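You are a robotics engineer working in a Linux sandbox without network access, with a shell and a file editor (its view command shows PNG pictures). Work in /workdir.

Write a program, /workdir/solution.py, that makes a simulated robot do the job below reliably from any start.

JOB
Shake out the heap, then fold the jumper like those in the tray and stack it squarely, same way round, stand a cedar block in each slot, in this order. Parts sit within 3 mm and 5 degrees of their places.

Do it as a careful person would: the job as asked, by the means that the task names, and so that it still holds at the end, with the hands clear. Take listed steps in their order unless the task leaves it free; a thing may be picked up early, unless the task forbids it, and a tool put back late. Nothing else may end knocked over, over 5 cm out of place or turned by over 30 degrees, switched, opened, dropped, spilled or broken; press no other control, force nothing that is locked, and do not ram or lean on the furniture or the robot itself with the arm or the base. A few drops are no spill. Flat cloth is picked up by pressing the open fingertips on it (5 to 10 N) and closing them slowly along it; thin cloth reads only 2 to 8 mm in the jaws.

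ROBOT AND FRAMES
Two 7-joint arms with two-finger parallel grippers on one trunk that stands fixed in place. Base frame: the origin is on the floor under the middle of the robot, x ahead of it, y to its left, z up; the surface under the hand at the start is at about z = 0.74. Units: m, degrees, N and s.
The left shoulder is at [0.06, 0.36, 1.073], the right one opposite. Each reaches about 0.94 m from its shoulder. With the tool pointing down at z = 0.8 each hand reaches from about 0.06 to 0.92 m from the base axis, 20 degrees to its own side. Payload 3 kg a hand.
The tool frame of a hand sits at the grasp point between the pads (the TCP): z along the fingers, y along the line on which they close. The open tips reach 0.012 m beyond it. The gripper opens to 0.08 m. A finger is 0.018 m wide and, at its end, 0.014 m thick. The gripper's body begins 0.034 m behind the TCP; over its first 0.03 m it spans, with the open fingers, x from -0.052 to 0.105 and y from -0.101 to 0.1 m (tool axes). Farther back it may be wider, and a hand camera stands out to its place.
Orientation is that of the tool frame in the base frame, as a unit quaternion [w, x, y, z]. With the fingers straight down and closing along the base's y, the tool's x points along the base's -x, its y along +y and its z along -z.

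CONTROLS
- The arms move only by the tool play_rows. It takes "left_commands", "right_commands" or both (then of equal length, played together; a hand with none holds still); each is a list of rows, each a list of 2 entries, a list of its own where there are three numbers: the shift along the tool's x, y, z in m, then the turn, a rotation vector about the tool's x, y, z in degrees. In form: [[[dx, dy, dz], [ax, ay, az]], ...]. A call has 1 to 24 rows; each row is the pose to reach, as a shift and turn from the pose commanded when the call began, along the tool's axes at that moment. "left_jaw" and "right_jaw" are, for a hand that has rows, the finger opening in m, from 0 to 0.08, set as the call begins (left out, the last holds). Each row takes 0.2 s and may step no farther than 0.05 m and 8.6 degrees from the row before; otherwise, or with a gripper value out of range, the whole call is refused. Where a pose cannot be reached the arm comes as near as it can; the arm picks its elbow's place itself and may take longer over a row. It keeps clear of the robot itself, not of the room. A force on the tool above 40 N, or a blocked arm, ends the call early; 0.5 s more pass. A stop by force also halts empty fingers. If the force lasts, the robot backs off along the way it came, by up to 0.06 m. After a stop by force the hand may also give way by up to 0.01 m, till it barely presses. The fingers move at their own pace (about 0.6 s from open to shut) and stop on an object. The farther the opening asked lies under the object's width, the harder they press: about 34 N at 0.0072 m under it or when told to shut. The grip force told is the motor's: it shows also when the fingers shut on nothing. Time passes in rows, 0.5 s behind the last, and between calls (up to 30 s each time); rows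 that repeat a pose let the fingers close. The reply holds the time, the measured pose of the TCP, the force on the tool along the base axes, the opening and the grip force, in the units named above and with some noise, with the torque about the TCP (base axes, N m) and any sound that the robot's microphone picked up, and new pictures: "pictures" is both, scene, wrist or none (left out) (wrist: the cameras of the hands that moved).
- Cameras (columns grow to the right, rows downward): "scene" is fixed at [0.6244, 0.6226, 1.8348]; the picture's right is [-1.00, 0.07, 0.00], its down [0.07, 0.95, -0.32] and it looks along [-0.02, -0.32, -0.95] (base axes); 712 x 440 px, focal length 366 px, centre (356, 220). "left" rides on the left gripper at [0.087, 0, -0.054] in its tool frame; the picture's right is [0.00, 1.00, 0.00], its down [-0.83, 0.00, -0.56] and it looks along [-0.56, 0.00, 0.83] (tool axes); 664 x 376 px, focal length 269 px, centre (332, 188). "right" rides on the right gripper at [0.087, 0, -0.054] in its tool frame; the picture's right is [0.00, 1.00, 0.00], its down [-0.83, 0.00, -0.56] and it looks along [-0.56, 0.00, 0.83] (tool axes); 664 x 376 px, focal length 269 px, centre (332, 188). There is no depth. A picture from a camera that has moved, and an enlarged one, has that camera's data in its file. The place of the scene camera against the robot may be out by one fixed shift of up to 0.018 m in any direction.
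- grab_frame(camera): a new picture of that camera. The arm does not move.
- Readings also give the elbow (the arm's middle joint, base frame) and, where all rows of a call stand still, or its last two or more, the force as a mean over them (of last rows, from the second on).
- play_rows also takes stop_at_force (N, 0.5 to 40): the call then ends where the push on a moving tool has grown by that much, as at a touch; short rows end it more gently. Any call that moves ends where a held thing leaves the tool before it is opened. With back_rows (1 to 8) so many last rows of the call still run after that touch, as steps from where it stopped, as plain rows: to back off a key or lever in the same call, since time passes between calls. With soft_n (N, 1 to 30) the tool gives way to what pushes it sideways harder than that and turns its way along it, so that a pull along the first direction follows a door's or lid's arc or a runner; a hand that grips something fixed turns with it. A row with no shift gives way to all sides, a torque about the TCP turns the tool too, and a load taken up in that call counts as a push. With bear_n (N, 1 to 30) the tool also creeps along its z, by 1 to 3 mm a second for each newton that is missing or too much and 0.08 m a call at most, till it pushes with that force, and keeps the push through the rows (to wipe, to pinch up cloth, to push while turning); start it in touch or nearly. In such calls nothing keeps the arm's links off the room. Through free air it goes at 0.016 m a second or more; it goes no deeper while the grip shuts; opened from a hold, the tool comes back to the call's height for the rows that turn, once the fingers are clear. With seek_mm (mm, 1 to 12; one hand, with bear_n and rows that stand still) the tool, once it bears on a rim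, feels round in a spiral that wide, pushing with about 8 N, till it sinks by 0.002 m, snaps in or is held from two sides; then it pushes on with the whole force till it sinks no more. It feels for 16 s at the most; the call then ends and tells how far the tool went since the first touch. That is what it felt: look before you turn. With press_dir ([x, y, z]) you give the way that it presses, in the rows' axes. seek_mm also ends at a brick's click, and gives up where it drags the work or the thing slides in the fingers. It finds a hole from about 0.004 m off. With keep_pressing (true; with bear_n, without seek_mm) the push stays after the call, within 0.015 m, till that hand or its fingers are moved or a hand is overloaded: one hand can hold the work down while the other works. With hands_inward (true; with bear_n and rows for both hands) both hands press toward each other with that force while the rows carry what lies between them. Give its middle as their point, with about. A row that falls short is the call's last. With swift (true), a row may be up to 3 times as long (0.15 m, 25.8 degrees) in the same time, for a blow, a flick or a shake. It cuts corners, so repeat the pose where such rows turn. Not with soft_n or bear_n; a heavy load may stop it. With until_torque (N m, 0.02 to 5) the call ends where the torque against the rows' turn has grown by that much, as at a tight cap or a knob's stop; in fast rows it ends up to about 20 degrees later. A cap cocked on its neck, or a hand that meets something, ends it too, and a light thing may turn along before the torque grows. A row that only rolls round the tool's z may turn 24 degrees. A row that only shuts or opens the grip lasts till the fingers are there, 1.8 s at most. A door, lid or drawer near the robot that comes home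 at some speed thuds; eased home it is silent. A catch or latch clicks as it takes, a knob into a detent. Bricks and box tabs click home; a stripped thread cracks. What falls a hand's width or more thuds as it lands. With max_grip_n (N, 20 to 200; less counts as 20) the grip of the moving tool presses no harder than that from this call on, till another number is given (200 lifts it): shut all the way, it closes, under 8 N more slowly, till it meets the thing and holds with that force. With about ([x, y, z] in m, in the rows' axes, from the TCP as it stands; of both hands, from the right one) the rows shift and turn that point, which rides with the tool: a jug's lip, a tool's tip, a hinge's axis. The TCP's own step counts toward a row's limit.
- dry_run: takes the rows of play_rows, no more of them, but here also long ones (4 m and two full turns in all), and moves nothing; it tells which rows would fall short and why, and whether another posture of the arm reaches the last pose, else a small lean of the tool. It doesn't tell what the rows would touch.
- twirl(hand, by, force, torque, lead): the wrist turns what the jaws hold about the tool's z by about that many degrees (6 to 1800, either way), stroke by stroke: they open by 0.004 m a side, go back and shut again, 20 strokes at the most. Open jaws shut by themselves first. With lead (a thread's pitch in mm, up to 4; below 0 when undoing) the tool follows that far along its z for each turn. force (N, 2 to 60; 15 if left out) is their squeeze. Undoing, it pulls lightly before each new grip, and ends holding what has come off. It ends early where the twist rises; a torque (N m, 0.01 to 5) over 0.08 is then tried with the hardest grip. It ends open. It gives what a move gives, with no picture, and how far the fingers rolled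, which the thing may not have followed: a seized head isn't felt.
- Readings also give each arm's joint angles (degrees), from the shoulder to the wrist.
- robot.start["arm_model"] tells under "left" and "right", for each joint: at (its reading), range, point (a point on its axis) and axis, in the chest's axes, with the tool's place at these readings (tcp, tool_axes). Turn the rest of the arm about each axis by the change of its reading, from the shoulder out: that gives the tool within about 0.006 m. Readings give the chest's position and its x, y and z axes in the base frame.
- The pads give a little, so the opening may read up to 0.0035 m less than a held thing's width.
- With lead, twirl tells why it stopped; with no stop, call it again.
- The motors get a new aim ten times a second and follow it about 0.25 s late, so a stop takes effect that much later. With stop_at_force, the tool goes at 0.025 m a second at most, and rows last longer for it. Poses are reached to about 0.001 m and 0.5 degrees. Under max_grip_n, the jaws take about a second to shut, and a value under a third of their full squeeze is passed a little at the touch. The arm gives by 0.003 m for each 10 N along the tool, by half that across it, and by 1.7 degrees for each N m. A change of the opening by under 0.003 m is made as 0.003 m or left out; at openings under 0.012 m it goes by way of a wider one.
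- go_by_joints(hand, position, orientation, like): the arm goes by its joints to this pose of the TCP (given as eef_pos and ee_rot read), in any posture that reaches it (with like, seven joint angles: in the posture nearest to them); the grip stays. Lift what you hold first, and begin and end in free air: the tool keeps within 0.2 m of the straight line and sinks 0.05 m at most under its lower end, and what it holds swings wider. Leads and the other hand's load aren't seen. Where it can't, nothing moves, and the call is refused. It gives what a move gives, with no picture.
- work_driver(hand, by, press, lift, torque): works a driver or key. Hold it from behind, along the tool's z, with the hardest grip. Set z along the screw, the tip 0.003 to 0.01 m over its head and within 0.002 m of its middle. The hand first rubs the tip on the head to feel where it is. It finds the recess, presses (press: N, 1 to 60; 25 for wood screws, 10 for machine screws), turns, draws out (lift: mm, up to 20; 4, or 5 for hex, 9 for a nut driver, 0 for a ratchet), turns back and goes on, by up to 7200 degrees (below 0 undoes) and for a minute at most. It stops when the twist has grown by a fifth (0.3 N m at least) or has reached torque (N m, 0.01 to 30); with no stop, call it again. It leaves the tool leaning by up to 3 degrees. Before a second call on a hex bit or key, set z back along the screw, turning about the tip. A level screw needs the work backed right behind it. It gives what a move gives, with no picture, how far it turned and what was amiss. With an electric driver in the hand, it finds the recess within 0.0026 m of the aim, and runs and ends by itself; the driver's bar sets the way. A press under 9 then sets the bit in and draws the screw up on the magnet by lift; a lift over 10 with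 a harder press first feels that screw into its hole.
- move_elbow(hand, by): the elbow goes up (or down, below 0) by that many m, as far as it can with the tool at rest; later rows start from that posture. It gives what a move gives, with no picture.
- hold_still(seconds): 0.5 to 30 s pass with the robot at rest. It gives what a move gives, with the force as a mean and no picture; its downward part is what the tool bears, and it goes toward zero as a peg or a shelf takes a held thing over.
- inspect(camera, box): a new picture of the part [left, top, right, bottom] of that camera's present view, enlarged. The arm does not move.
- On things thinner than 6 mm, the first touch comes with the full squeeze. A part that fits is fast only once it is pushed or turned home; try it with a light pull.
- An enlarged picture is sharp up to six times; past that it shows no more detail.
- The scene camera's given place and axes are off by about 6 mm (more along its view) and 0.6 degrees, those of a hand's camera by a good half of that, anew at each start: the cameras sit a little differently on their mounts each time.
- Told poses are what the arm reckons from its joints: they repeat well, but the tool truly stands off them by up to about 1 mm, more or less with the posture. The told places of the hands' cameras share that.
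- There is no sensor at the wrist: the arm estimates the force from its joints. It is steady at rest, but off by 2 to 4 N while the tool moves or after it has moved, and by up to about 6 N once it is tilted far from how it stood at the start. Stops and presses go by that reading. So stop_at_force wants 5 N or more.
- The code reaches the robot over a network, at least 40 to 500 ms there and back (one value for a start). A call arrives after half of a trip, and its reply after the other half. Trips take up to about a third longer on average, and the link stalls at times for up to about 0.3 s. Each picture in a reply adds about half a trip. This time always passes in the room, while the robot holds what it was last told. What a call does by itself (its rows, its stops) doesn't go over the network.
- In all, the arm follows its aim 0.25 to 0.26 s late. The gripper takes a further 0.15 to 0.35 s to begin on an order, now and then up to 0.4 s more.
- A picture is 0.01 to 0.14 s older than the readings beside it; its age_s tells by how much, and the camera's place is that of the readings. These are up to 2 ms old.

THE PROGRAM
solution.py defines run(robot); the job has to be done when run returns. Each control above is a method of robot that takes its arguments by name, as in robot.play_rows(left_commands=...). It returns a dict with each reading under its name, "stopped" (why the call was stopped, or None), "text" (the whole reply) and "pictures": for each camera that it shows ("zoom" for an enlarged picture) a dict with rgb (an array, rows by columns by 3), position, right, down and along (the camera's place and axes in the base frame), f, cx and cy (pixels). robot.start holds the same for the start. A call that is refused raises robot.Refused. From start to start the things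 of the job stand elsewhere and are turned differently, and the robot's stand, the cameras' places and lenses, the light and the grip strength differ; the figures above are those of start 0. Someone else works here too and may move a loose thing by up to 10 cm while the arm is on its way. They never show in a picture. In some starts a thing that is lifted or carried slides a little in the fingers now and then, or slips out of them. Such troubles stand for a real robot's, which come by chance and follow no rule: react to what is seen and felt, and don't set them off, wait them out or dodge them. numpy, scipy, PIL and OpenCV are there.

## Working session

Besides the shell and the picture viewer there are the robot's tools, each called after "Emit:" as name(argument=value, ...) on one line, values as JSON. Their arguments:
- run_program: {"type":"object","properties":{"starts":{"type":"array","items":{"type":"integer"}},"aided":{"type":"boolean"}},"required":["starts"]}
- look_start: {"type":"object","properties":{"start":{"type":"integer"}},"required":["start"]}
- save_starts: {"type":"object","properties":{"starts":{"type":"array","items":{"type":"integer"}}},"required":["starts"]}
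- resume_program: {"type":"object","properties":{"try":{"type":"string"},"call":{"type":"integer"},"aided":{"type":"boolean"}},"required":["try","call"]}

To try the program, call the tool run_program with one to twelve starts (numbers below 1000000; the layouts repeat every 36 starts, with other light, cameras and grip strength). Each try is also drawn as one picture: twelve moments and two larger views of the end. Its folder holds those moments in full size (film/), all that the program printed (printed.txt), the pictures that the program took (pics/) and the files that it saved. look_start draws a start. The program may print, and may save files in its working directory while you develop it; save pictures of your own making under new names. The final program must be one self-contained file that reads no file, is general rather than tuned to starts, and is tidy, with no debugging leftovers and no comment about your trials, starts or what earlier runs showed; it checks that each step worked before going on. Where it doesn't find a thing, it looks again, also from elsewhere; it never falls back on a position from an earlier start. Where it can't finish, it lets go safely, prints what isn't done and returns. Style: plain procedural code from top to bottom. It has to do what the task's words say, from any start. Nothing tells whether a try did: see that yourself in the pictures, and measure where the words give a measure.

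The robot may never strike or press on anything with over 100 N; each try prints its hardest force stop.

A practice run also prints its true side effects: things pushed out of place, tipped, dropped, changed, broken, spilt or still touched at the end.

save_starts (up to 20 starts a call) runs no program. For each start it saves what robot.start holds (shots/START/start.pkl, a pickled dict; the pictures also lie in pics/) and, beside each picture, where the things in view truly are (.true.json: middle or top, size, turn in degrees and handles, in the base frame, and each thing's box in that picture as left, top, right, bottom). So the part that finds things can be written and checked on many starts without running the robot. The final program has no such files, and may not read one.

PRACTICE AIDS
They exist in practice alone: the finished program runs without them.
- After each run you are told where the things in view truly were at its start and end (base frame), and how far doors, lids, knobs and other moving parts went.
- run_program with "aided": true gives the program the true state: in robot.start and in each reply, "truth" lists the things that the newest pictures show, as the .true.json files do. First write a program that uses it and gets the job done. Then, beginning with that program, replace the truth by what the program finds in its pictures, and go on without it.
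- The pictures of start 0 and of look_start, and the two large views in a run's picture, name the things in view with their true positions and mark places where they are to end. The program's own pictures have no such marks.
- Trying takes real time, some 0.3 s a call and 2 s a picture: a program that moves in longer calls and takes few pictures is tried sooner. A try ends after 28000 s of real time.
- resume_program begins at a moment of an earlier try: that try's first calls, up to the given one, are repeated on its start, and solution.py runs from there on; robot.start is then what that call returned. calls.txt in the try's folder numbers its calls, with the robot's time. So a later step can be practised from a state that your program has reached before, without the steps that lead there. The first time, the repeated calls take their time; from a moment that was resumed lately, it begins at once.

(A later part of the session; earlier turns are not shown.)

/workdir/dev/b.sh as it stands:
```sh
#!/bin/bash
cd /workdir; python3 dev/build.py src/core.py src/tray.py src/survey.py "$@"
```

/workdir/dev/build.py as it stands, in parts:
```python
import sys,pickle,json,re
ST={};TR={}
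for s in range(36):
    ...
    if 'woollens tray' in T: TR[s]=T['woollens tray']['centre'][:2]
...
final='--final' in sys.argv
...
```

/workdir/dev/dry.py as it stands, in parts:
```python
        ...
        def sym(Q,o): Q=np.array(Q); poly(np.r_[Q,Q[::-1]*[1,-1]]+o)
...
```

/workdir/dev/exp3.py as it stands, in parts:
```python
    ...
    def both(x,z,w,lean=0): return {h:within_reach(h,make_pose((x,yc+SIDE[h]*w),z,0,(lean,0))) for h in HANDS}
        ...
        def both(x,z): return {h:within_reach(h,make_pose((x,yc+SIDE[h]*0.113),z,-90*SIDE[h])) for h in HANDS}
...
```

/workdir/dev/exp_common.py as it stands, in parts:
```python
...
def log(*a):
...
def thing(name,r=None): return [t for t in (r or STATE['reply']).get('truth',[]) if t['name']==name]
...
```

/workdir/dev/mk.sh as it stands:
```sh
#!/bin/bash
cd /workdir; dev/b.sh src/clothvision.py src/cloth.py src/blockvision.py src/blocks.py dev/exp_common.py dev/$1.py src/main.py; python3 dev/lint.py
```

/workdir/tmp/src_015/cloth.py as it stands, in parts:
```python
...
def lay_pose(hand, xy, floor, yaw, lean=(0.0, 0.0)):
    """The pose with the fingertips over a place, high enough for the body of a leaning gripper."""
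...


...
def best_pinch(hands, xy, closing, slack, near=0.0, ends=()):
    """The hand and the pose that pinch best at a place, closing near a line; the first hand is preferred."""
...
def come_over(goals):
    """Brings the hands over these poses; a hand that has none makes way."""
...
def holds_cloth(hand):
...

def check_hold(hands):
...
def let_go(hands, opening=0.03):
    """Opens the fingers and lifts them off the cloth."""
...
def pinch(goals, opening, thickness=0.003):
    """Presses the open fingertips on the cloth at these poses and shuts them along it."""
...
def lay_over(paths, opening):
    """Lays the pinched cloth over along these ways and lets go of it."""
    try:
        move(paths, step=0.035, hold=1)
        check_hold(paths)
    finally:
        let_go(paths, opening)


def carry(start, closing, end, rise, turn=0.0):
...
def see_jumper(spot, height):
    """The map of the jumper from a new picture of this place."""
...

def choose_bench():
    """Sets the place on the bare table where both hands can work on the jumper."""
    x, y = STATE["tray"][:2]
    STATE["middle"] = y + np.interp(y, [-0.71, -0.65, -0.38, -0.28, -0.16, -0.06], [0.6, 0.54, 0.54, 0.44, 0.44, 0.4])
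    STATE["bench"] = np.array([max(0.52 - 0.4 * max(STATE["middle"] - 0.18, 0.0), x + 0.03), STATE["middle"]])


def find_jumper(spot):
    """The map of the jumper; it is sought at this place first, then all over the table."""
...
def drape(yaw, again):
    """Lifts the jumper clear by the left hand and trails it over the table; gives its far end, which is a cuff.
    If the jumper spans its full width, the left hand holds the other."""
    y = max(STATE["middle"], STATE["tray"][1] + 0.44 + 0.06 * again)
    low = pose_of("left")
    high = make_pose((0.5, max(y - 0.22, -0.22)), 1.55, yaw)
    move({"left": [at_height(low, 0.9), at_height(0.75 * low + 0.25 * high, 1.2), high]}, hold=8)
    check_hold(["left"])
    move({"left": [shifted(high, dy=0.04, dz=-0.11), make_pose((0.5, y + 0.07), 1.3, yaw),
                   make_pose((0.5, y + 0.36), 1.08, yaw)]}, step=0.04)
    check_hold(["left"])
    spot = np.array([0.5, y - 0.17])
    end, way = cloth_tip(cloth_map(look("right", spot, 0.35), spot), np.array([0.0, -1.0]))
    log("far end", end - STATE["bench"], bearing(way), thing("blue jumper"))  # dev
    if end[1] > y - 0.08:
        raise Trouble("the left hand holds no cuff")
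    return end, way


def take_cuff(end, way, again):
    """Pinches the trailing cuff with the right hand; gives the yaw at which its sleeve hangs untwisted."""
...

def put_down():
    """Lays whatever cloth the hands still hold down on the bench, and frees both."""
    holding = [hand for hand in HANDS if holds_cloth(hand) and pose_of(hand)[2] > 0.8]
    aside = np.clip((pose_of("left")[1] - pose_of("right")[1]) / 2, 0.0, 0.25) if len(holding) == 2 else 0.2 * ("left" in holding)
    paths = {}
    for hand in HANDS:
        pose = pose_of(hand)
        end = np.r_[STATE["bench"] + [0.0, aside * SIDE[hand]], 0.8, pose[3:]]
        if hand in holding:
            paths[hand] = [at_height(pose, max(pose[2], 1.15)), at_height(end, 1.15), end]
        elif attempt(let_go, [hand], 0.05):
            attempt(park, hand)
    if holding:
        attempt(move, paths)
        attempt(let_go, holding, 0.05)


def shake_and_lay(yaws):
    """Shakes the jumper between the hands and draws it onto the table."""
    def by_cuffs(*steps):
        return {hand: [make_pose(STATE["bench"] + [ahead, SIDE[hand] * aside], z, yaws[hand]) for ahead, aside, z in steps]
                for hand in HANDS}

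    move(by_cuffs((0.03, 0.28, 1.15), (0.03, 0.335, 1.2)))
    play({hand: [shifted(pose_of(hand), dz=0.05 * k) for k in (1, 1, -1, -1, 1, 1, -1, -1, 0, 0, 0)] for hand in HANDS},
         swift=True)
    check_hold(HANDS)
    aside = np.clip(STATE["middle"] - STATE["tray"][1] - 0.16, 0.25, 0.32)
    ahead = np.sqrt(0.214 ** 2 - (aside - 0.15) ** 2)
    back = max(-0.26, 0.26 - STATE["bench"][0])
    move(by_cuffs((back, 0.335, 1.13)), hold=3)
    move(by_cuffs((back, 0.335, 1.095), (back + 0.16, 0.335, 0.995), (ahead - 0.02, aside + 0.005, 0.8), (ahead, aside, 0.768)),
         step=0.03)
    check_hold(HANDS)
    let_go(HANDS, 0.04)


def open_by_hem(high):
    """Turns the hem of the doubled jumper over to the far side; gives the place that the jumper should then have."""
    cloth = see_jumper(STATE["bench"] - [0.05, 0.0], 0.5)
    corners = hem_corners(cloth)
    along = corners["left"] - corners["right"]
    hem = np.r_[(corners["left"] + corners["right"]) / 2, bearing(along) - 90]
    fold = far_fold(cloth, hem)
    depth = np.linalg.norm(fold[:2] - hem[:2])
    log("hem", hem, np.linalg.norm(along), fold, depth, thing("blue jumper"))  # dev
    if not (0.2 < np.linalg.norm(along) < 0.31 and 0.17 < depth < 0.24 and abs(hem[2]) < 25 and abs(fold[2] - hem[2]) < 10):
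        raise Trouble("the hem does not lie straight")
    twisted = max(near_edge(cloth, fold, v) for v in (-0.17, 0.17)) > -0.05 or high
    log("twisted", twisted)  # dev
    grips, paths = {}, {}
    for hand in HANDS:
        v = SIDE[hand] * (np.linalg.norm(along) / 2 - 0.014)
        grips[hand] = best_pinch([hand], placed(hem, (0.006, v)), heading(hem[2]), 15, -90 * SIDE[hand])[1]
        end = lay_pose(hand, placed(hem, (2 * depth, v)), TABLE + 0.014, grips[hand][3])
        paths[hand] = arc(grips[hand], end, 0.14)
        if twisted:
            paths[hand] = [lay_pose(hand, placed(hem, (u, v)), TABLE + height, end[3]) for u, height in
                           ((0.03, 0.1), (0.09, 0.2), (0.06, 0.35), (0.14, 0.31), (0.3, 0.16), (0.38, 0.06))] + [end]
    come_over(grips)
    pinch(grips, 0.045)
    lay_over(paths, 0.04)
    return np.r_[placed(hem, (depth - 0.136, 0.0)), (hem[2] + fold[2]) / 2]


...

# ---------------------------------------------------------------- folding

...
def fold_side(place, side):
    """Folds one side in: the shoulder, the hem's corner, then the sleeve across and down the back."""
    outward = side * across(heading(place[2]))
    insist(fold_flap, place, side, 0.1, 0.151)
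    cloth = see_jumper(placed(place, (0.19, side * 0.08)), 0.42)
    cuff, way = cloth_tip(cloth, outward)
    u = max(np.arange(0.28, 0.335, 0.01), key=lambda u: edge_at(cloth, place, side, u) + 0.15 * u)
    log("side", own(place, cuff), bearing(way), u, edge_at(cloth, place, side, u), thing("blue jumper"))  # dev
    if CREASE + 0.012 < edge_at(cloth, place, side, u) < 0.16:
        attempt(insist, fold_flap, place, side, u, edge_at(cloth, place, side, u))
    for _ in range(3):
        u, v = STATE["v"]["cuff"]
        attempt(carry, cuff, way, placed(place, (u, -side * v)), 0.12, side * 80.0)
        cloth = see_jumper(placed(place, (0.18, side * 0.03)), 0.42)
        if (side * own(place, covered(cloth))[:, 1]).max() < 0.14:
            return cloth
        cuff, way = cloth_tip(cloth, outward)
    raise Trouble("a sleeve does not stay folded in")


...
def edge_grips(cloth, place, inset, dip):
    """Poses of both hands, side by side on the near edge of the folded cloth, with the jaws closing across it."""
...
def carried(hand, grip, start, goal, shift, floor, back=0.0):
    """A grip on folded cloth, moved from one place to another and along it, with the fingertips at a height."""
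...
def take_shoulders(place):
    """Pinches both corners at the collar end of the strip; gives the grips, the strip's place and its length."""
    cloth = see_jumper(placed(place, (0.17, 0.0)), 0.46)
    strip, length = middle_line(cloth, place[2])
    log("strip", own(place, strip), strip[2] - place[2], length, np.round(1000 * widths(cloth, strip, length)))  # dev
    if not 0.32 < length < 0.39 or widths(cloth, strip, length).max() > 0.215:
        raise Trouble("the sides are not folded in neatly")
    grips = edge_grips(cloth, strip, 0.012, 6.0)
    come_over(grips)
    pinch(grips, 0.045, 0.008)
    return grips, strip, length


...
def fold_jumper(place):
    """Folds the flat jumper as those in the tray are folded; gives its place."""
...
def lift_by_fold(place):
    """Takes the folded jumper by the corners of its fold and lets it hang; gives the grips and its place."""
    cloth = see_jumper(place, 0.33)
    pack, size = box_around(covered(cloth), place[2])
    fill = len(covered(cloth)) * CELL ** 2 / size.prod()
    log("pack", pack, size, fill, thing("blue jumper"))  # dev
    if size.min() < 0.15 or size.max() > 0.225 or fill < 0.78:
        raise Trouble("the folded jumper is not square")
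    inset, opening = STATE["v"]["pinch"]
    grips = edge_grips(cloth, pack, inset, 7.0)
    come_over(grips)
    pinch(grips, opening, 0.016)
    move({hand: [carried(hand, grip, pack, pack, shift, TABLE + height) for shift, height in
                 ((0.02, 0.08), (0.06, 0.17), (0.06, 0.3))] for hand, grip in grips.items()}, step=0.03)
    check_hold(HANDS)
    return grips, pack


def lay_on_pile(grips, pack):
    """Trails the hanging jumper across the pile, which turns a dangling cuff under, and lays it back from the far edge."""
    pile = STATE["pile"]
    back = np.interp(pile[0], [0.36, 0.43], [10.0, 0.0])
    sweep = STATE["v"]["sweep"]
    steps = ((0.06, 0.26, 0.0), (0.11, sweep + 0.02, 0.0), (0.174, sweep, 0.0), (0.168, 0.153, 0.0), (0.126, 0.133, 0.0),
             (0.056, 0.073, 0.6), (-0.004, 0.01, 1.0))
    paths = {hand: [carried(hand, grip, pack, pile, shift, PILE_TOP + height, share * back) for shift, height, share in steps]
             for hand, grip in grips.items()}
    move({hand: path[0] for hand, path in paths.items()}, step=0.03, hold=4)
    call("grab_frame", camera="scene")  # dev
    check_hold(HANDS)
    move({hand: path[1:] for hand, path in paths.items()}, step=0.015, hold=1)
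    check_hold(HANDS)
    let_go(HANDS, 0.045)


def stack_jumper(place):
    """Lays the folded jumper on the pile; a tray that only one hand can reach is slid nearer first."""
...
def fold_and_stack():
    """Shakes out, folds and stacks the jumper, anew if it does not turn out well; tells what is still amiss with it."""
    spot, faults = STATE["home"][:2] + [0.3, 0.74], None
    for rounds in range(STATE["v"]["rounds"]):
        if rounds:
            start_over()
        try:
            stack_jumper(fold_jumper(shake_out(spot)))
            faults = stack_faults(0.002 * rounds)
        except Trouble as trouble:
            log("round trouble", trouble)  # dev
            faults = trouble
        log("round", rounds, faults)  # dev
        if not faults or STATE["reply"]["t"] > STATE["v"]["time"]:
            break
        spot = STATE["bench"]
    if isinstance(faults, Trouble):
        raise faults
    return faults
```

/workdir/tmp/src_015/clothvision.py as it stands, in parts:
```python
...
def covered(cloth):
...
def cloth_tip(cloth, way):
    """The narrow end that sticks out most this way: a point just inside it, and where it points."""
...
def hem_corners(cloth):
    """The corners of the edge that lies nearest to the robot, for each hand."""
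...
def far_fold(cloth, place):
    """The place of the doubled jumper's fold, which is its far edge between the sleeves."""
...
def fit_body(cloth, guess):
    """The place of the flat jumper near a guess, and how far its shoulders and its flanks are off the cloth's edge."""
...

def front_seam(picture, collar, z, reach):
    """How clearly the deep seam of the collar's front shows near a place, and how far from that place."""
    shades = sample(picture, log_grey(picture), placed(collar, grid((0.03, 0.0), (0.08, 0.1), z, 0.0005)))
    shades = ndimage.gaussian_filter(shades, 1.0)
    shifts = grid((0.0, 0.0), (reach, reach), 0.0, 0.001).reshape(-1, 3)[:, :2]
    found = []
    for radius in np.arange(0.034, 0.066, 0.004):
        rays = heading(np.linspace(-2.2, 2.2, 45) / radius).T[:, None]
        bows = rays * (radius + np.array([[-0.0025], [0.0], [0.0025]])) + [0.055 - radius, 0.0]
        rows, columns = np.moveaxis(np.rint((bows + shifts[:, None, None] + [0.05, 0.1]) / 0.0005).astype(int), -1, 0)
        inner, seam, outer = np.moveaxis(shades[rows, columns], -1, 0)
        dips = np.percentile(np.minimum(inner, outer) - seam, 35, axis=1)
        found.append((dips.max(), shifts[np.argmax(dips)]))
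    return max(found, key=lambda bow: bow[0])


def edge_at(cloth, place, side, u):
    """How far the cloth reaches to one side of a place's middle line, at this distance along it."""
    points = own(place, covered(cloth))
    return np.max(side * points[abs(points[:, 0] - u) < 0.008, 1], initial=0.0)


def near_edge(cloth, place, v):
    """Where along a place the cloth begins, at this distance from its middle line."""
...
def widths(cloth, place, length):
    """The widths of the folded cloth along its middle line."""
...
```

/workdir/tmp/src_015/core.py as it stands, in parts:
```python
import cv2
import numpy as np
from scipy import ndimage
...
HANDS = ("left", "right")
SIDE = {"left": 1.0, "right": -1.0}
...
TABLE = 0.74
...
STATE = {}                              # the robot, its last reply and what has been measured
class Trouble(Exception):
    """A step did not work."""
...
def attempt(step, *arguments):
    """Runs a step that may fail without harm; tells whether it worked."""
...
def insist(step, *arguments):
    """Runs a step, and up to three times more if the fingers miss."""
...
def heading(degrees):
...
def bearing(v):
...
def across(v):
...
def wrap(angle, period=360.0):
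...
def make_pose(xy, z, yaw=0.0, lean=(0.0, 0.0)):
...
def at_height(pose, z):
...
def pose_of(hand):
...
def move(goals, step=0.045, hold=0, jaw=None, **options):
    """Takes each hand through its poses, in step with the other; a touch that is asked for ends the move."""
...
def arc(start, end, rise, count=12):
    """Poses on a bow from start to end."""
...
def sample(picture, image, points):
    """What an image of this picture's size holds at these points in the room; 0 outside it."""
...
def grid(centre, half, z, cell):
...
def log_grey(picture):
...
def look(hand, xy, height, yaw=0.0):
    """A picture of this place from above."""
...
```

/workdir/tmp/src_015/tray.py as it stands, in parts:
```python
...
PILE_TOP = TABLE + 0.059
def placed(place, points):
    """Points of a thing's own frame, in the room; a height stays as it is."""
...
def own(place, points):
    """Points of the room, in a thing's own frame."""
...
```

```bash
cd /workdir && python3 - <<'E'
import re
p='src/cloth.py'; s=open(p).read()
def rep(a,b,cnt=1):
    global s
    assert s.count(a)>=1,a
    s=s.replace(a,b)
rep('''    try:
        move(paths, step=0.035, hold=1)
        check_hold(paths)
    finally:
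        let_go(paths, opening)
''','''    attempt(move, paths, 0.035, 1)
    try:
        check_hold(paths)
    finally:
        let_go(paths, opening)
''')
rep('''    high = make_pose((0.5, max(y - 0.22, -0.22)), 1.55, yaw)''','''    high = make_pose((0.5, max(y - 0.22, -0.22)), 1.55, yaw)''')
rep('''    spot = np.array([0.5, y - 0.17])
''','''    spot = high[:2] + [0.0, 0.05]
''')
rep('''    if end[1] > y - 0.08:''','''    if end[1] > high[1] + 0.135:''')
a=s.index('def put_down():'); b=s.index('def shake_and_lay')
s=s[:a]+'''def put_down():
    """Lays whatever cloth the hands still hold down on the bench, and frees both. From the left hand
    alone it goes down aslant, so that its lowest end, which is a cuff, stays out to the right."""
    holding = [hand for hand in HANDS if holds_cloth(hand) and pose_of(hand)[2] > 0.8]
    aside = np.clip((pose_of("left")[1] - pose_of("right")[1]) / 2, 0.0, 0.25) * (len(holding) - 1)
    x, y = STATE["home"][:2]
    paths = {}
    for hand in HANDS:
        pose = pose_of(hand)
        end = np.r_[STATE["bench"] + [0.0, aside * SIDE[hand]], 0.8, pose[3:]]
        if hand not in holding:
            attempt(let_go, [hand], 0.05)
            attempt(park, hand)
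        elif holding == ["left"]:
            paths[hand] = [at_height(pose, 1.35), make_pose((x - 0.03, max(y + 0.27, -0.2)), 1.4),
                           make_pose((x + 0.24, y + 0.78), 0.8)]
        else:
            paths[hand] = [at_height(pose, max(pose[2], 1.15)), at_height(end, 1.15), end]
    if holding:
        attempt(move, paths)
        attempt(let_go, holding, 0.05)


'''+s[b:]
a=s.index('def open_by_hem'); b=s.index('# ---------------------------------------------------------------- folding')
s=s[:a]+'''def find_hem():
    """The map of the doubled jumper, the places of its hem and of its fold, and the hem's width."""
    cloth = see_jumper(STATE["bench"] - [0.05, 0.0], 0.5)
    corners = hem_corners(cloth)
    along = corners["left"] - corners["right"]
    hem = np.r_[(corners["left"] + corners["right"]) / 2, bearing(along) - 90]
    fold = far_fold(cloth, hem)
    width, depth = np.linalg.norm(along), own(hem, fold)[0]
    log("hem", hem, width, fold, depth, thing("blue jumper"))  # dev
    if not (0.2 < width < 0.31 and 0.17 < depth < 0.24 and abs(hem[2]) < 25 and abs(fold[2] - hem[2]) < 10):
        raise Trouble("the hem does not lie straight")
    return cloth, hem, fold, width


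def swing_sleeves(cloth, armpits, ahead):
    """Lays both sleeves out straight, with the cuffs ahead of the armpits (1) or behind them (-1)."""
    for side in (1.0, -1.0):
        cuff, way = cloth_tip(cloth, side * across(heading(armpits[2])))
        out = 0.16 if side > 0 else np.clip(armpits[1] - STATE["tray"][1] - 0.19 - HALF_CHEST, 0.065, 0.16)
        sleeve = np.array([ahead * np.sqrt(SLEEVE ** 2 - out ** 2), side * out])
        end = placed(armpits, sleeve + [0.0, side * HALF_CHEST])
        log("swing", own(armpits, cuff), bearing(way), own(armpits, end))  # dev
        insist(carry, cuff, way, end, STATE["v"]["rise"], wrap(armpits[2] + bearing(sleeve) - bearing(way)))


def turn_hem(high):
    """Turns the hem over to the far side, if need be so high that the body hangs; gives the armpits' place."""
    hem, fold, width = find_hem()[1:]
    grips, paths = {}, {}
    for hand in HANDS:
        v = SIDE[hand] * (width / 2 - 0.014)
        grips[hand] = best_pinch([hand], placed(hem, (0.006, v)), heading(hem[2]), 15, -90 * SIDE[hand])[1]
        end = lay_pose(hand, placed(hem, (2 * own(hem, fold)[0], v)), TABLE + 0.014, grips[hand][3])
        paths[hand] = arc(grips[hand], end, 0.14)
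        if high:
            paths[hand] = [lay_pose(hand, placed(hem, (u, v)), TABLE + height, end[3]) for u, height in
                           ((0.03, 0.1), (0.09, 0.2), (0.06, 0.35), (0.14, 0.31), (0.3, 0.16), (0.38, 0.06))] + [end]
    come_over(grips)
    pinch(grips, 0.045)
    lay_over(paths, 0.04)
    return np.r_[placed(fold, (0.018, 0.0)), (hem[2] + fold[2]) / 2]


def open_out(again):
    """Opens the doubled jumper; gives the place that it should then have. Where a shoulder may lie twisted,
    the body is hung from its hem, with the sleeves laid back so that they are not dragged."""
    cloth, _, fold, _ = find_hem()
    twisted = max(near_edge(cloth, fold, v) for v in (-0.17, 0.17)) > -0.05
    log("twisted", twisted)  # dev
    again = again or STATE["v"]["high"]  # dev
    if twisted or again:
        swing_sleeves(cloth, fold, -1.0)
        armpits = insist(turn_hem, True)
        swing_sleeves(see_jumper(armpits, 0.5), armpits, 1.0)
    else:
        armpits = insist(turn_hem, False)
    return np.r_[placed(armpits, (-0.136, 0.0)), armpits[2]]


def shake_out(spot, again):
    """Shakes the heap out and lays the jumper flat on its face; gives its place."""
    side = -1.0
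    for tries in range(STATE["v"]["tries"]):
        try:
            yaw = insist(take_end, spot, side)
            spot, side = STATE["bench"], -1.0
            cuff = drape(yaw + STATE["v"]["drape"], again)
            side = 1.0
            shake_and_lay({"left": yaw, "right": take_cuff(*cuff, again)})
            guess = open_out(again)
            place, shoulders, flanks = fit_body(see_jumper(placed(guess, (0.17, 0.0)), 0.5), guess)
            log("flat", place, own(guess, place), place[2] - guess[2], shoulders, flanks, thing("blue jumper"))  # dev
            if shoulders.max() < 0.008 + 0.001 * tries and flanks.max() < 0.012:
                seam = front_seam(look("left", placed(place, (0.04, 0.0)), 0.22), place, TABLE + 0.004, 0.02)
                log("seam", seam)  # dev
                if seam[0] < 0.012:
                    return place
                side = -1.0
        except Trouble as trouble:
            log("trouble", trouble)  # dev
            put_down()
        again = True
        if STATE["reply"]["t"] > STATE["v"]["time"]: break  # dev
    raise Trouble("the jumper does not come to lie flat")


'''+s[b:]
rep('''def choose_bench():''','''HALF_CHEST = 0.147
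SLEEVE = 0.2                            # from the armpit to where the cuff is pinched


def choose_bench():''')
rep('''    if not 0.32 < length < 0.39 or widths(cloth, strip, length).max() > 0.215:''',
'''    if not 0.32 < length < 0.39 or abs(widths(cloth, strip, length) - 0.172).max() > 0.043:''')
rep('''        u, v = STATE["v"]["cuff"]
        attempt(carry, cuff, way, placed(place, (u, -side * v)), 0.12, side * 80.0)''','''        u, v = STATE["v"]["cuff"]
        attempt(carry, cuff, way, placed(place, (u, -side * v)), 0.12, side * 80.0)''')
rep('''    inset, opening = STATE["v"]["pinch"]
    grips = edge_grips(cloth, pack, inset, 7.0)
    come_over(grips)
    pinch(grips, opening, 0.016)''','''    grips = edge_grips(cloth, pack, 0.018, 7.0)
    come_over(grips)
    pinch(grips, 0.056, 0.016)''')
rep('''    sweep = STATE["v"]["sweep"]
    steps = ((0.06, 0.26, 0.0), (0.11, sweep + 0.02, 0.0), (0.174, sweep, 0.0), (0.168, 0.153, 0.0), (0.126, 0.133, 0.0),
             (0.056, 0.073, 0.6), (-0.004, 0.01, 1.0))''','''    steps = ((0.06, 0.26, 0.0), (0.11, 0.2, 0.0), (0.174, 0.178, 0.0), (0.17, 0.153, 0.0), (0.128, 0.133, 0.0),
             (0.059, 0.073, 0.6), (-0.001, 0.01, 1.0))''')
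rep('''carried(hand, grip, pack, pile, shift, PILE_TOP + height, share * back) for shift, height, share in steps]
             for hand, grip in grips.items()}''','''carried(hand, grip, pack, pile, shift + share * (back / 95) ** 2, PILE_TOP + height, share * back)
                    for shift, height, share in steps] for hand, grip in grips.items()}''')
rep('''stack_jumper(fold_jumper(shake_out(spot)))''','''stack_jumper(fold_jumper(shake_out(spot, rounds > 0)))''')
open(p,'w').write(s)

p='src/clothvision.py'; s=open(p).read()
a=s.index('def front_seam'); b=s.index('def edge_at')
s=s[:a]+'''def front_seam(picture, collar, z, reach):
    """How clearly the deep seam of the collar's front shows near a place, and how far from that place."""
    shades = sample(picture, log_grey(picture), placed(collar, grid((0.03, 0.0), (0.08, 0.1), z, 0.0005)))
    shades = ndimage.gaussian_filter(shades, 1.0)
    dips = np.minimum(np.roll(shades, 6, 0), np.roll(shades, -6, 0)) - shades
    shifts = grid((0.0, 0.0), (reach, reach), 0.0, 0.001).reshape(-1, 3)[:, :2]
    span = np.linspace(-1, 1, 41)
    found = []
    for depth, tilt, power in product(np.arange(0.011, 0.024, 0.002), np.arange(-3, 4) * 0.0015, (1.6, 2.1)):
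        bow = np.c_[0.055 - (depth + tilt * np.sign(span)) * abs(span) ** power, 0.035 * span]
        rows, columns = np.moveaxis(np.rint((bow + shifts[:, None] + [0.05, 0.1]) / 0.0005).astype(int), -1, 0)
        clear = np.sort(dips[rows, columns], axis=1)[:, 12]
        found.append((clear.max(), shifts[np.argmax(clear)]))
    return max(found, key=lambda bow: bow[0])


'''+s[b:]
open(p,'w').write(s)
p='src/core.py'; s=open(p).read()
s=s.replace('import cv2\n','from itertools import product\n\nimport cv2\n',1)
open(p,'w').write(s)
E
python3 tmp/t23.py 0.035 0.3 > tmp/o1.txt; grep -v shake tmp/o1.txt | cut -c1-50; grep shake tmp/o1.txt | grep -o 'old [-0-9.]*' | sort -k2 -g | tail -3; cat src/tray.py | sed -n 1,81p; grep -n "def own\|def placed" -A8 src/*.py | head -40
```

```text
013_start1 end old 0.0496 [ 26. -16.] new 0.0526 [
013_start13 end old 0.0529 [ 22. -12.] new 0.0466 
013_start17 end old 0.0676 [28.  1.] new 0.0676 [2
013_start21 end old 0.0770 [28.  8.] new 0.0746 [2
013_start30 end old 0.0657 [24.  4.] new 0.0663 [2
013_start34 end old 0.0641 [25. 32.] new 0.0716 [2
014_start1 end old 0.0248 [  9. -25.] new 0.0238 [
014_start13 end old 0.0342 [-35. -10.] new 0.0326 
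014_start17 end old 0.0340 [  0. -11.] new 0.0369 
014_start2 end old -0.0003 [ 15. -24.] new -0.0008
014_start21 end old 0.0149 [-12.   9.] new 0.0151 
014_start22 end old 0.0486 [-5.  0.] new 0.0477 [-
014_start28 end old 0.0673 [14.  7.] new 0.0655 [1
014_start30 end old -0.0126 [ 17. -15.] new -0.004
014_start34 end old 0.0611 [5. 2.] new 0.0661 [5. 
014_start9 end old 0.0503 [ 8. -8.] new 0.0511 [  
015_start1 stack old 0.0622 [  9. -14.] new 0.0622
015_start13 stack old 0.0187 [ 7. -2.] new 0.0157 
015_start15 stack old 0.0579 [19.  7.] new 0.0449 
015_start2 stack old 0.0220 [17. -4.] new 0.0247 [
015_start22 stack old -0.0136 [-27. -26.] new -0.0
015_start28 stack old 0.0796 [19. -7.] new 0.0794 
015_start30 stack old 0.0401 [20. 19.] new 0.0391 
015_start34 stack old 0.0631 [ 8. -1.] new 0.0581 
015_start9 stack old 0.0229 [15.  3.] new 0.0238 [
old 0.0037
old 0.0046
old 0.0853
# ---------------------------------------------------------------- the tray
# A place is [x, y, turn]. The tray's own x runs toward its slots.

TRAY_TOP = TABLE + 0.03
TRAY_HALF = np.array([0.16, 0.125])
SLOTS = np.array([[0.1357, 0.0535 * (k - 1.5)] for k in range(4)])
PILE_HALF = 0.092
PILE_TOP = TABLE + 0.059


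def placed(place, points):
    """Points of a thing's own frame, in the room; a height stays as it is."""
    way = heading(place[2])
    points = np.array(points, float)
    points[..., :2] = place[:2] + points[..., :2] @ np.array([way, across(way)])
    return points


def own(place, points):
    """Points of the room, in a thing's own frame."""
    way = heading(place[2])
    return (np.asarray(points)[..., :2] - place[:2]) @ np.array([way, across(way)]).T


def rectangle_edge(centre, half, z, spacing):
    """Points along a level rectangle, short of its corners, and the outward normal at each."""
    points, normals = [], []
    for normal in np.array([[1, 0], [0, 1], [-1, 0], [0, -1]]):
        reach = abs(across(normal)) @ half - 0.004
        for along in np.linspace(-reach, reach, int(2 * reach / spacing) + 2):
            points.append(np.r_[centre + normal * half + across(normal) * along, z])
            normals.append(np.r_[normal, 0.0])
    return np.array(points), np.array(normals)


def tray_edges():
    """The edges of the tray's bright top face, with normals that point off it."""
    holes = [rectangle_edge(slot, np.array([0.0116, 0.0176]), TRAY_TOP - 0.002, 0.005) for slot in SLOTS]
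    holes.append(rectangle_edge((-0.025, 0.0), np.array([0.127, 0.1168]), TRAY_TOP, 0.012))
    parts = [rectangle_edge((0.0, 0.0), TRAY_HALF, TRAY_TOP, 0.008)] + [(p, -n) for p, n in holes]
    return np.concatenate([p for p, n in parts]), np.concatenate([n for p, n in parts])


def paleness(rgb):
    return cv2.GaussianBlur(np.log(rgb[..., 0].astype(np.float32) + 12.0), (0, 0), 0.6)


def find_edges(picture, image, points, normals, span):
    """Where the image falls most steeply along each normal: the pixel, its normal, the fall."""
    offsets = np.linspace(-span, span, 41)
    lines = points[:, None] + normals[:, None] * offsets[:, None]
    fall = ndimage.gaussian_filter1d(-np.gradient(sample(picture, image, lines), axis=1), 1.0, axis=1)
    peak = np.argmax(fall, axis=1)
    weight = np.maximum(fall - 0.6 * fall.max(1, keepdims=True), 0) * (abs(np.arange(41) - peak[:, None]) < 6)
    found = points + normals * (weight @ offsets / (weight.sum(1) + 1e-9))[:, None]
    pixels = project(picture, found)
    tangents = project(picture, found + 0.001 * np.cross(normals, [0.0, 0.0, 1.0])) - pixels
    clear = in_view(picture, lines).all(1) & (abs(peak - 20) < 18)
    return pixels, unit(across(tangents.T).T), clear * fall.max(1) * 20 / span


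def fit_tray(pictures, place, calibrate=False):
    """The tray's place, the camera's shift on its mount if asked, and how many edge points fit."""
    points, normals = tray_edges()
    images = [paleness(picture["rgb"]) for picture in pictures]
    scale = np.array([0.004] * 3 + [0.007] * 3) * (1.0 if calibrate else 1e-4)
    values = np.r_[place, np.zeros(6)]

    def misfit(values):
        errors = []
        for picture, (pixels, ways, fall) in zip(pictures, edges):
            model = project(corrected(picture, values[3:] * scale), placed(values, points))
            errors.append(((model - pixels) * ways).sum(1)[fall > 80.0])
        return np.concatenate(errors + [0.5 * values[3:], 1e-3 * (values[:3] - place)])

    for span, tolerance in ((0.012, 3.0), (0.008, 1.5), (0.005, 0.7), (0.004, 0.4)):
        edges = [find_edges(corrected(picture, values[3:] * scale), image, placed(values, points),
                            placed([0, 0, values[2]], normals), span) for picture, image in zip(pictures, images)]
        values = least_squares(misfit, values, loss="cauchy", f_scale=tolerance,
                               x_scale=[0.003] * 2 + [1.0] * 7, max_nfev=12).x
    return values[:3], values[3:] * scale, int((abs(misfit(values)[:-9]) < 1.0).sum())
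src/tray.py:11:def placed(place, points):
src/tray.py-12-    """Points of a thing's own frame, in the room; a height stays as it is."""
src/tray.py-13-    way = heading(place[2])
src/tray.py-14-    points = np.array(points, float)
src/tray.py-15-    points[..., :2] = place[:2] + points[..., :2] @ np.array([way, across(way)])
src/tray.py-16-    return points
src/tray.py-17-
src/tray.py-18-
src/tray.py:19:def own(place, points):
src/tray.py-20-    """Points of the room, in a thing's own frame."""
src/tray.py-21-    way = heading(place[2])
src/tray.py-22-    return (np.asarray(points)[..., :2] - place[:2]) @ np.array([way, across(way)]).T
src/tray.py-23-
src/tray.py-24-
src/tray.py-25-def rectangle_edge(centre, half, z, spacing):
src/tray.py-26-    """Points along a level rectangle, short of its corners, and the outward normal at each."""
src/tray.py-27-    points, normals = [], []
```

```bash
cd /workdir && python3 - <<'E'
p='src/cloth.py'; s=open(p).read()
def rep(a,b):
    global s
    assert s.count(a)==1,a
    s=s.replace(a,b)
rep('''STATE["v"]["rise"], wrap''','''STATE["v"]["rise"] * abs(sleeve[0]), wrap''')
rep('''shift + share * (back / 95) ** 2,''','''shift + share * ahead,''')
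rep('''    back = np.interp(pile[0], [0.36, 0.43], [10.0, 0.0])
''','''    back, ahead = np.interp(pile[0], [0.36, 0.43], [10.0, 0.0]), np.interp(pile[0], [0.36, 0.41], [0.012, 0.0])
''')
open(p,'w').write(s)
E
cat > dev/exp12.py <<'E'
def var(drape,rise,high=0,heap=0,cuff=(0.30,0.02)): return dict(drape=drape,rise=rise,high=high,heap=heap,cuff=cuff,rounds=1,time=340,tries=5)
VAR={0:var(-20,0.75,1),34:var(-10,0.5,1),21:var(-10,0.75,1),17:var(-30,0.75,1),22:var(-30,0.5,1),2:var(-40,0.75,1),
     20:var(-45,0.5),26:var(-45,0.75),
     18:var(-40,0.75,heap=1),25:var(-40,0.5,heap=1),31:var(-40,0.75,heap=1),33:var(-40,0.75,heap=1)}
_shake=shake_out
def shake_out(spot,again):
    if STATE['v']['heap'] and not again:
        c=covered(find_jumper(spot)).mean(0)
        grip=best_pinch(['left'],c,(1.0,0.0),45)[1]
        come_over({'left':grip}); pinch({'left':grip},0.05,0.05)
        move({'left':[at_height(grip,1.0),make_pose(STATE['bench'],1.3,grip[3]),make_pose(STATE['bench'],0.8,grip[3])]}); let_go(['left'],0.05)
        return _shake(STATE['bench'],True)
    return _shake(spot,again)
def stand_blocks(): pass
E
dev/mk.sh exp12; cat dev/dry.py | head -40; timeout 500 python3 dev/dry.py 0 2 18 2>&1 | tail -30
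```

```text
unused ['json', 'rep', 'time']
# dry rehearsal of solution.py with synthetic cloth maps: Python errors, reach, body height
import sys,os,json,re; sys.path.insert(0,'/workdir/dev'); os.chdir('/workdir/tmp')
from fake import *; import cv2
TR=eval(os.popen("cd /workdir; python3 - <<'X'\nimport re\nexec(open('dev/build.py').read().split('final=')[0]); print(TR)\nX").read())
for st in map(int,sys.argv[1:]):
    G={}; exec(open('/workdir/solution.py').read(),G); S=G['STATE']; x0,y0=TR.get(st,(.482,-.36))
    pic=dict(pickle.load(open(f'/workdir/shots/{st}/start.pkl','rb'))['pictures']['left'])
    rob=Fake(st,pic); G['snap']=lambda *a,**k:None; worst={}
    def names():
        f=sys._getframe(1); N=[]
        while f: N.append(f.f_code.co_name); f=f.f_back
        return N
    def trace(paths,options):
        N=[n for n in names()[1:] if n not in('play','move','travel','trace','attempt','set_jaws','let_go','pinch','carry','come_over','park','see_jumper','<dictcomp>','swing','insist','lay_over')][0]
        for h,P in paths.items():
            for p in list(P)+[G['pose_of'](h)]:
                if p is None: continue
                w=worst.setdefault(N+h[0],[0,0,9,999]); w[:]=[max(w[0],np.linalg.norm(p[4:])),max(w[1],G['overreach'](h,p)),min(w[2],G['body_height'](p)),min(w[3],G['wrist_room'](h,p,p[3]))]
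    G['trace']=trace
    def ft(): S['tray']=np.r_[x0,y0,0.]; S['wood']=0
    G['find_tray']=ft; G['check_tray']=lambda:(pic,np.r_[S['tray'][:2]-[0.026,0],0.])
    def sl(goal): S['tray']=goal
    G['slide_tray']=sl; G['front_seam']=lambda *a:(0.0,(0,0)); G['overhang']=lambda w:(G['look']('right',G['placed'](S['pile'],0.102*w),0.36),0.0)[1]
    def cm(picture,centre,half=(0.3,0.5)):
        N=names(); P=G['grid'](centre,half,0.744,0.002)[...,:2]; b=S['bench']; m=np.zeros(P.shape[:2],np.uint8)
        def poly(Q): cv2.fillPoly(m,[((np.array(Q)-P[0,0])/0.002)[:,::-1].astype(np.int32)],1)
        def sym(Q,o): Q=np.array(Q); poly(np.r_[Q,Q[::-1]*[1,-1]]+o)
        F=b+[-0.135,0]
        if 'take_end' in N: c=np.array([x0+0.37,y0+0.74]); poly(c+[[.1,.1],[.1,-.1],[.01,-.1],[.01,-.125],[-.01,-.125],[-.01,-.1],[-.1,-.1],[-.1,.1]])
        elif 'drape' in N: poly([[.48,b[1]-.17],[.52,b[1]-.17],[.6,b[1]+.3],[.4,b[1]+.3]])
        elif 'open_by_hem' in N: sym([[-.21,.128],[-.09,.147],[0.1,.3],[0.13,0.28],[0,.15]],b)
        elif 'shake_out' in N: sym([[0,.045],[.045,.15],[.27,.35],[.3,.31],[.155,.149],[.25,.143],[.353,.124]],F+[-0.001,0])
        elif 'fold_side' in N:
            S['n']=S.get('n',0)+1
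            if S['n']%2: sym([[0,.045],[.03,.09],[.17,.27],[.2,.25],[.15,.09],[.353,.12]],F)
            else: sym([[0,.09],[.353,.09]],F)
        elif 'tuck_in' in N or 'take_shoulders' in N: sym([[0,.09],[.353,.09]],F)
        else: sym([[.175,.09],[.35,.09]],F)
        return P,m>0
    G['cloth_map']=cm
== 0 0.432 -0.06
Not done: folding and stacking the jumper, standing the blocks; the jumper does not come to lie flat.
   135 calls; lookl:24/0/154/77 take_endl:56/51/13/32 drapel:55/39/54/32 put_downl:24/0/394/116
== 2 0.432 -0.46
Not done: folding and stacking the jumper, standing the blocks; the jumper does not come to lie flat.
   135 calls; lookl:24/0/154/88 drapel:52/0/104/29 lookr:24/0/275/90 put_downl:23/0/394/88
== 18 0.432 -0.56
Not done: folding and stacking the jumper, standing the blocks; the jumper does not come to lie flat.
   148 calls; lookl:24/0/154/74 drapel:66/0/84/61 lookr:24/0/275/98 put_downl:23/0/394/79
```

```bash
cd /workdir && tail -12 tmp/log.txt | cut -c1-200; sed -n 40,60p dev/dry.py; cat dev/fake.py
```

```text
 265.7 pinch {right: [0.0, 0.0, 0.008]} [0.003]
 291.3 hem [0.428, -0.021, 0.0] 0.3020 [0.736, -0.021, -0.0] 0.3080 [{name: blue jumper, centre: [0.7690, 0.1680, 0.7660], corners: [[0.6680, 0.2210, 0.7500], [0.7590, 0.0750, 0.7430], [0.8740, 0.2050
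 291.3 trouble the hem does not lie straight
 325.3 pinch {left: [0.0, 0.0, 0.015]} [0.003]
 325.3 end [0.7059, 0.2747] 135.0000 [0.7059, 0.2747, 0.752, -45.0, 0.0, 0.0]
 341.7 far end [-0.021, -0.1606] -90.0000 [{name: blue jumper, centre: [0.7690, 0.1680, 0.7660], corners: [[0.6680, 0.2210, 0.7500], [0.7590, 0.0750, 0.7430], [0.8740, 0.2050, 0.7420], [0.7220, 0.2810
 356.4 pinch {right: [0.0, 0.0, 0.008]} [0.003]
 382.0 hem [0.428, -0.021, 0.0] 0.3020 [0.736, -0.021, -0.0] 0.3080 [{name: blue jumper, centre: [0.7690, 0.1680, 0.7660], corners: [[0.6680, 0.2210, 0.7500], [0.7590, 0.0750, 0.7430], [0.8740, 0.2050
 382.0 trouble the hem does not lie straight
 393.2 round trouble the jumper does not come to lie flat
 393.2 round 0 the jumper does not come to lie flat
 404.4 done
    G['cloth_map']=cm
    if 'VAR' in G and st not in G['VAR']: G['VAR'][st]=list(G['VAR'].values())[0]
    if 'stand_blocks' in G: G['stand_blocks']=lambda:None
    print('==',st,x0,y0); G['run'](rob)
    print('  ',rob.calls,'calls;',' '.join('%s:%d/%d/%d/%d'%(k,w[0],1000*w[1],1000*(w[2]-0.74),w[3]) for k,w in worst.items() if w[0]>22 or w[1]>0.001 or w[2]<0.748 or w[3]<20))
# kinematic stand-in that only checks row limits and call formats
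import numpy as np,pickle,json,copy
from scipy.spatial.transform import Rotation as R
class Fake:
    class Refused(Exception): pass
    def __init__(s,n,pic=None,truth=None):
        s.start=pickle.load(open(f'/workdir/shots/{n}/start.pkl','rb')); T={}
        for c in ['scene','left','right']:
            for t in json.load(open(f'/workdir/shots/{n}/pics/000_{c}.true.json'))['things']: T[(t['name'],tuple(t['centre']))]=t
        s.start['truth']=list(T.values()); s.r=copy.deepcopy(s.start); s.pic=pic; s.truth=truth; s.calls=0
    def play_rows(s,**k):
        s.calls+=1; r=copy.deepcopy(s.r); L=set()
        for h in ('left','right'):
            rows=k.get(h+'_commands')
            if rows is None: assert h+'_jaw' not in k; continue
            L.add(len(rows)); assert 1<=len(rows)<=24; json.dumps(rows)
            p=np.zeros(3); q=R.identity(); f=3 if k.get('swift') else 1
            for a,b in rows:
                assert np.linalg.norm(np.array(a)-p)<=0.05*f,('step',np.linalg.norm(np.array(a)-p)); Q=R.from_rotvec(b,degrees=True)
                assert np.degrees((q.inv()*Q).magnitude())<=8.6*f,'turn'; p=np.array(a); q=Q
            w,x,y,z=r[h+'_ee_rot']; R0=R.from_quat([x,y,z,w]); r[h+'_eef_pos']=(np.array(r[h+'_eef_pos'])+R0.apply(p)).tolist()
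            x,y,z,w=(R0*q).as_quat(); r[h+'_ee_rot']=[w,x,y,z]
            if h+'_jaw' in k: r[h+'_width']=max(k[h+'_jaw'],0.003)
        assert len(L)==1; r['text']=''; r['stopped']=None; r['t']+=0.2*L.pop()+0.9
        if s.pic is not None: r['pictures']={c:s.pic for c in ('scene','left','right')}
        if s.truth is not None: r['truth']=s.truth
        s.r=r; return r
    def go_by_joints(s,hand,position,orientation,like=None):
        r=copy.deepcopy(s.r); r[hand+'_eef_pos']=list(position); r[hand+'_ee_rot']=list(orientation); r[hand+'_joint angles']=list(like); r['t']+=3; r['text']=''; r['stopped']=None; s.r=r; return r
    def grab_frame(s,camera):
        r=copy.deepcopy(s.r); r['pictures']={camera:s.pic}; return r
```

```bash
cd /workdir && python3 - <<'E'
p='dev/dry.py'; s=open(p).read()
s=s.replace("elif 'open_by_hem' in N: sym([[-.21,.128],[-.09,.147],[0.1,.3],[0.13,0.28],[0,.15]],b)",
"""elif 'find_hem' in N: sym([[-.21,.128],[-.09,.147],[0.1,.3],[0.13,0.28],[0,.15]],b+[0.0,0])
        elif 'open_out' in N: sym([[0,.045],[.04,.15],[-0.01,.3],[.025,.32],[.155,.149],[.25,.143],[.353,.124]],F+[0.017,0])""")
s=s.replace("F+[-0.001,0])","F+[0.017,0])").replace("if 'take_end' in N:","if 'take_end' in N or 'find_jumper' in N:").replace("[[.48,b[1]-.17],[.52,b[1]-.17],[.6,b[1]+.3],[.4,b[1]+.3]]","[[.48,centre[1]],[.52,centre[1]],[.6,b[1]+.3],[.4,b[1]+.3]]")
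open(p,'w').write(s)
E
rm -f tmp/log.txt; timeout 550 python3 dev/dry.py 0 34 21 18 2>&1 | tail -30; grep -E "swing|trouble" tmp/log.txt | cut -c1-150 | head -20
```

```text
== 0 0.432 -0.06
Not done neatly: the jumper is stacked, but its collar does not show in the middle.
   188 calls; lookl:24/0/145/27 drapel:26/0/104/44 lookr:24/0/196/67 turn_heml:30/0/27/52 turn_hemr:24/0/12/137 open_outr:23/0/94/88 fold_flapl:23/0/54/95 fold_in_halfr:38/0/12/143 put_downr:23/0/285/88
== 34 0.432 -0.16
Not done neatly: the jumper is stacked, but its collar does not show in the middle.
   189 calls; lookl:24/0/145/31 drapel:32/0/104/37 lookr:24/0/197/75 turn_heml:45/0/10/114 fold_flapl:23/0/54/89 fold_in_halfr:23/0/16/147 lift_by_foldr:23/0/34/96 put_downr:23/0/285/96
== 21 0.382 -0.71
Not done neatly: the jumper is stacked, but its collar does not show in the middle.
   192 calls; lookl:24/0/136/28 drapel:66/0/71/103 lookr:24/0/191/91 fold_flapl:23/0/51/64 put_downr:23/0/285/142
== 18 0.432 -0.56
Not done neatly: the jumper is stacked, but its collar does not show in the middle.
Not done neatly: the jumper is stacked, but it is not smooth.
   205 calls; lookl:24/0/145/33 drapel:66/0/84/61 lookr:24/0/196/95 fold_flapl:23/0/54/68 put_downr:23/0/285/139
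  78.0 swing [0.1109, 0.2833] 40.4462 [-0.12, 0.307]
  98.8 swing [0.1116, -0.2844] -39.7968 [-0.1891, -0.212]
 161.5 swing [-0.1229, 0.2984] 117.9513 [0.12, 0.307]
 181.9 swing [-0.1228, -0.3031] -116.9186 [0.1891, -0.212]
  78.6 swing [0.1109, 0.2833] 40.4462 [-0.12, 0.307]
  99.4 swing [0.1116, -0.2844] -39.7968 [-0.1714, -0.25]
 161.9 swing [-0.1229, 0.2984] 117.9513 [0.12, 0.307]
 182.1 swing [-0.1227, -0.3031] -116.9186 [0.1714, -0.25]
  79.0 swing [0.1109, 0.2833] 40.4462 [-0.12, 0.307]
  99.8 swing [0.1116, -0.2844] -39.7968 [-0.12, -0.307]
 169.0 swing [-0.1229, 0.2984] 117.9513 [0.12, 0.307]
 189.4 swing [-0.1227, -0.3031] -116.9186 [0.12, -0.307]
 109.3 swing [0.1109, 0.2833] 40.4462 [-0.12, 0.307]
 130.1 swing [0.1116, -0.2844] -39.7968 [-0.12, -0.307]
 199.3 swing [-0.1229, 0.2984] 117.9513 [0.12, 0.307]
 219.7 swing [-0.1227, -0.3031] -116.9186 [0.12, -0.307]
```

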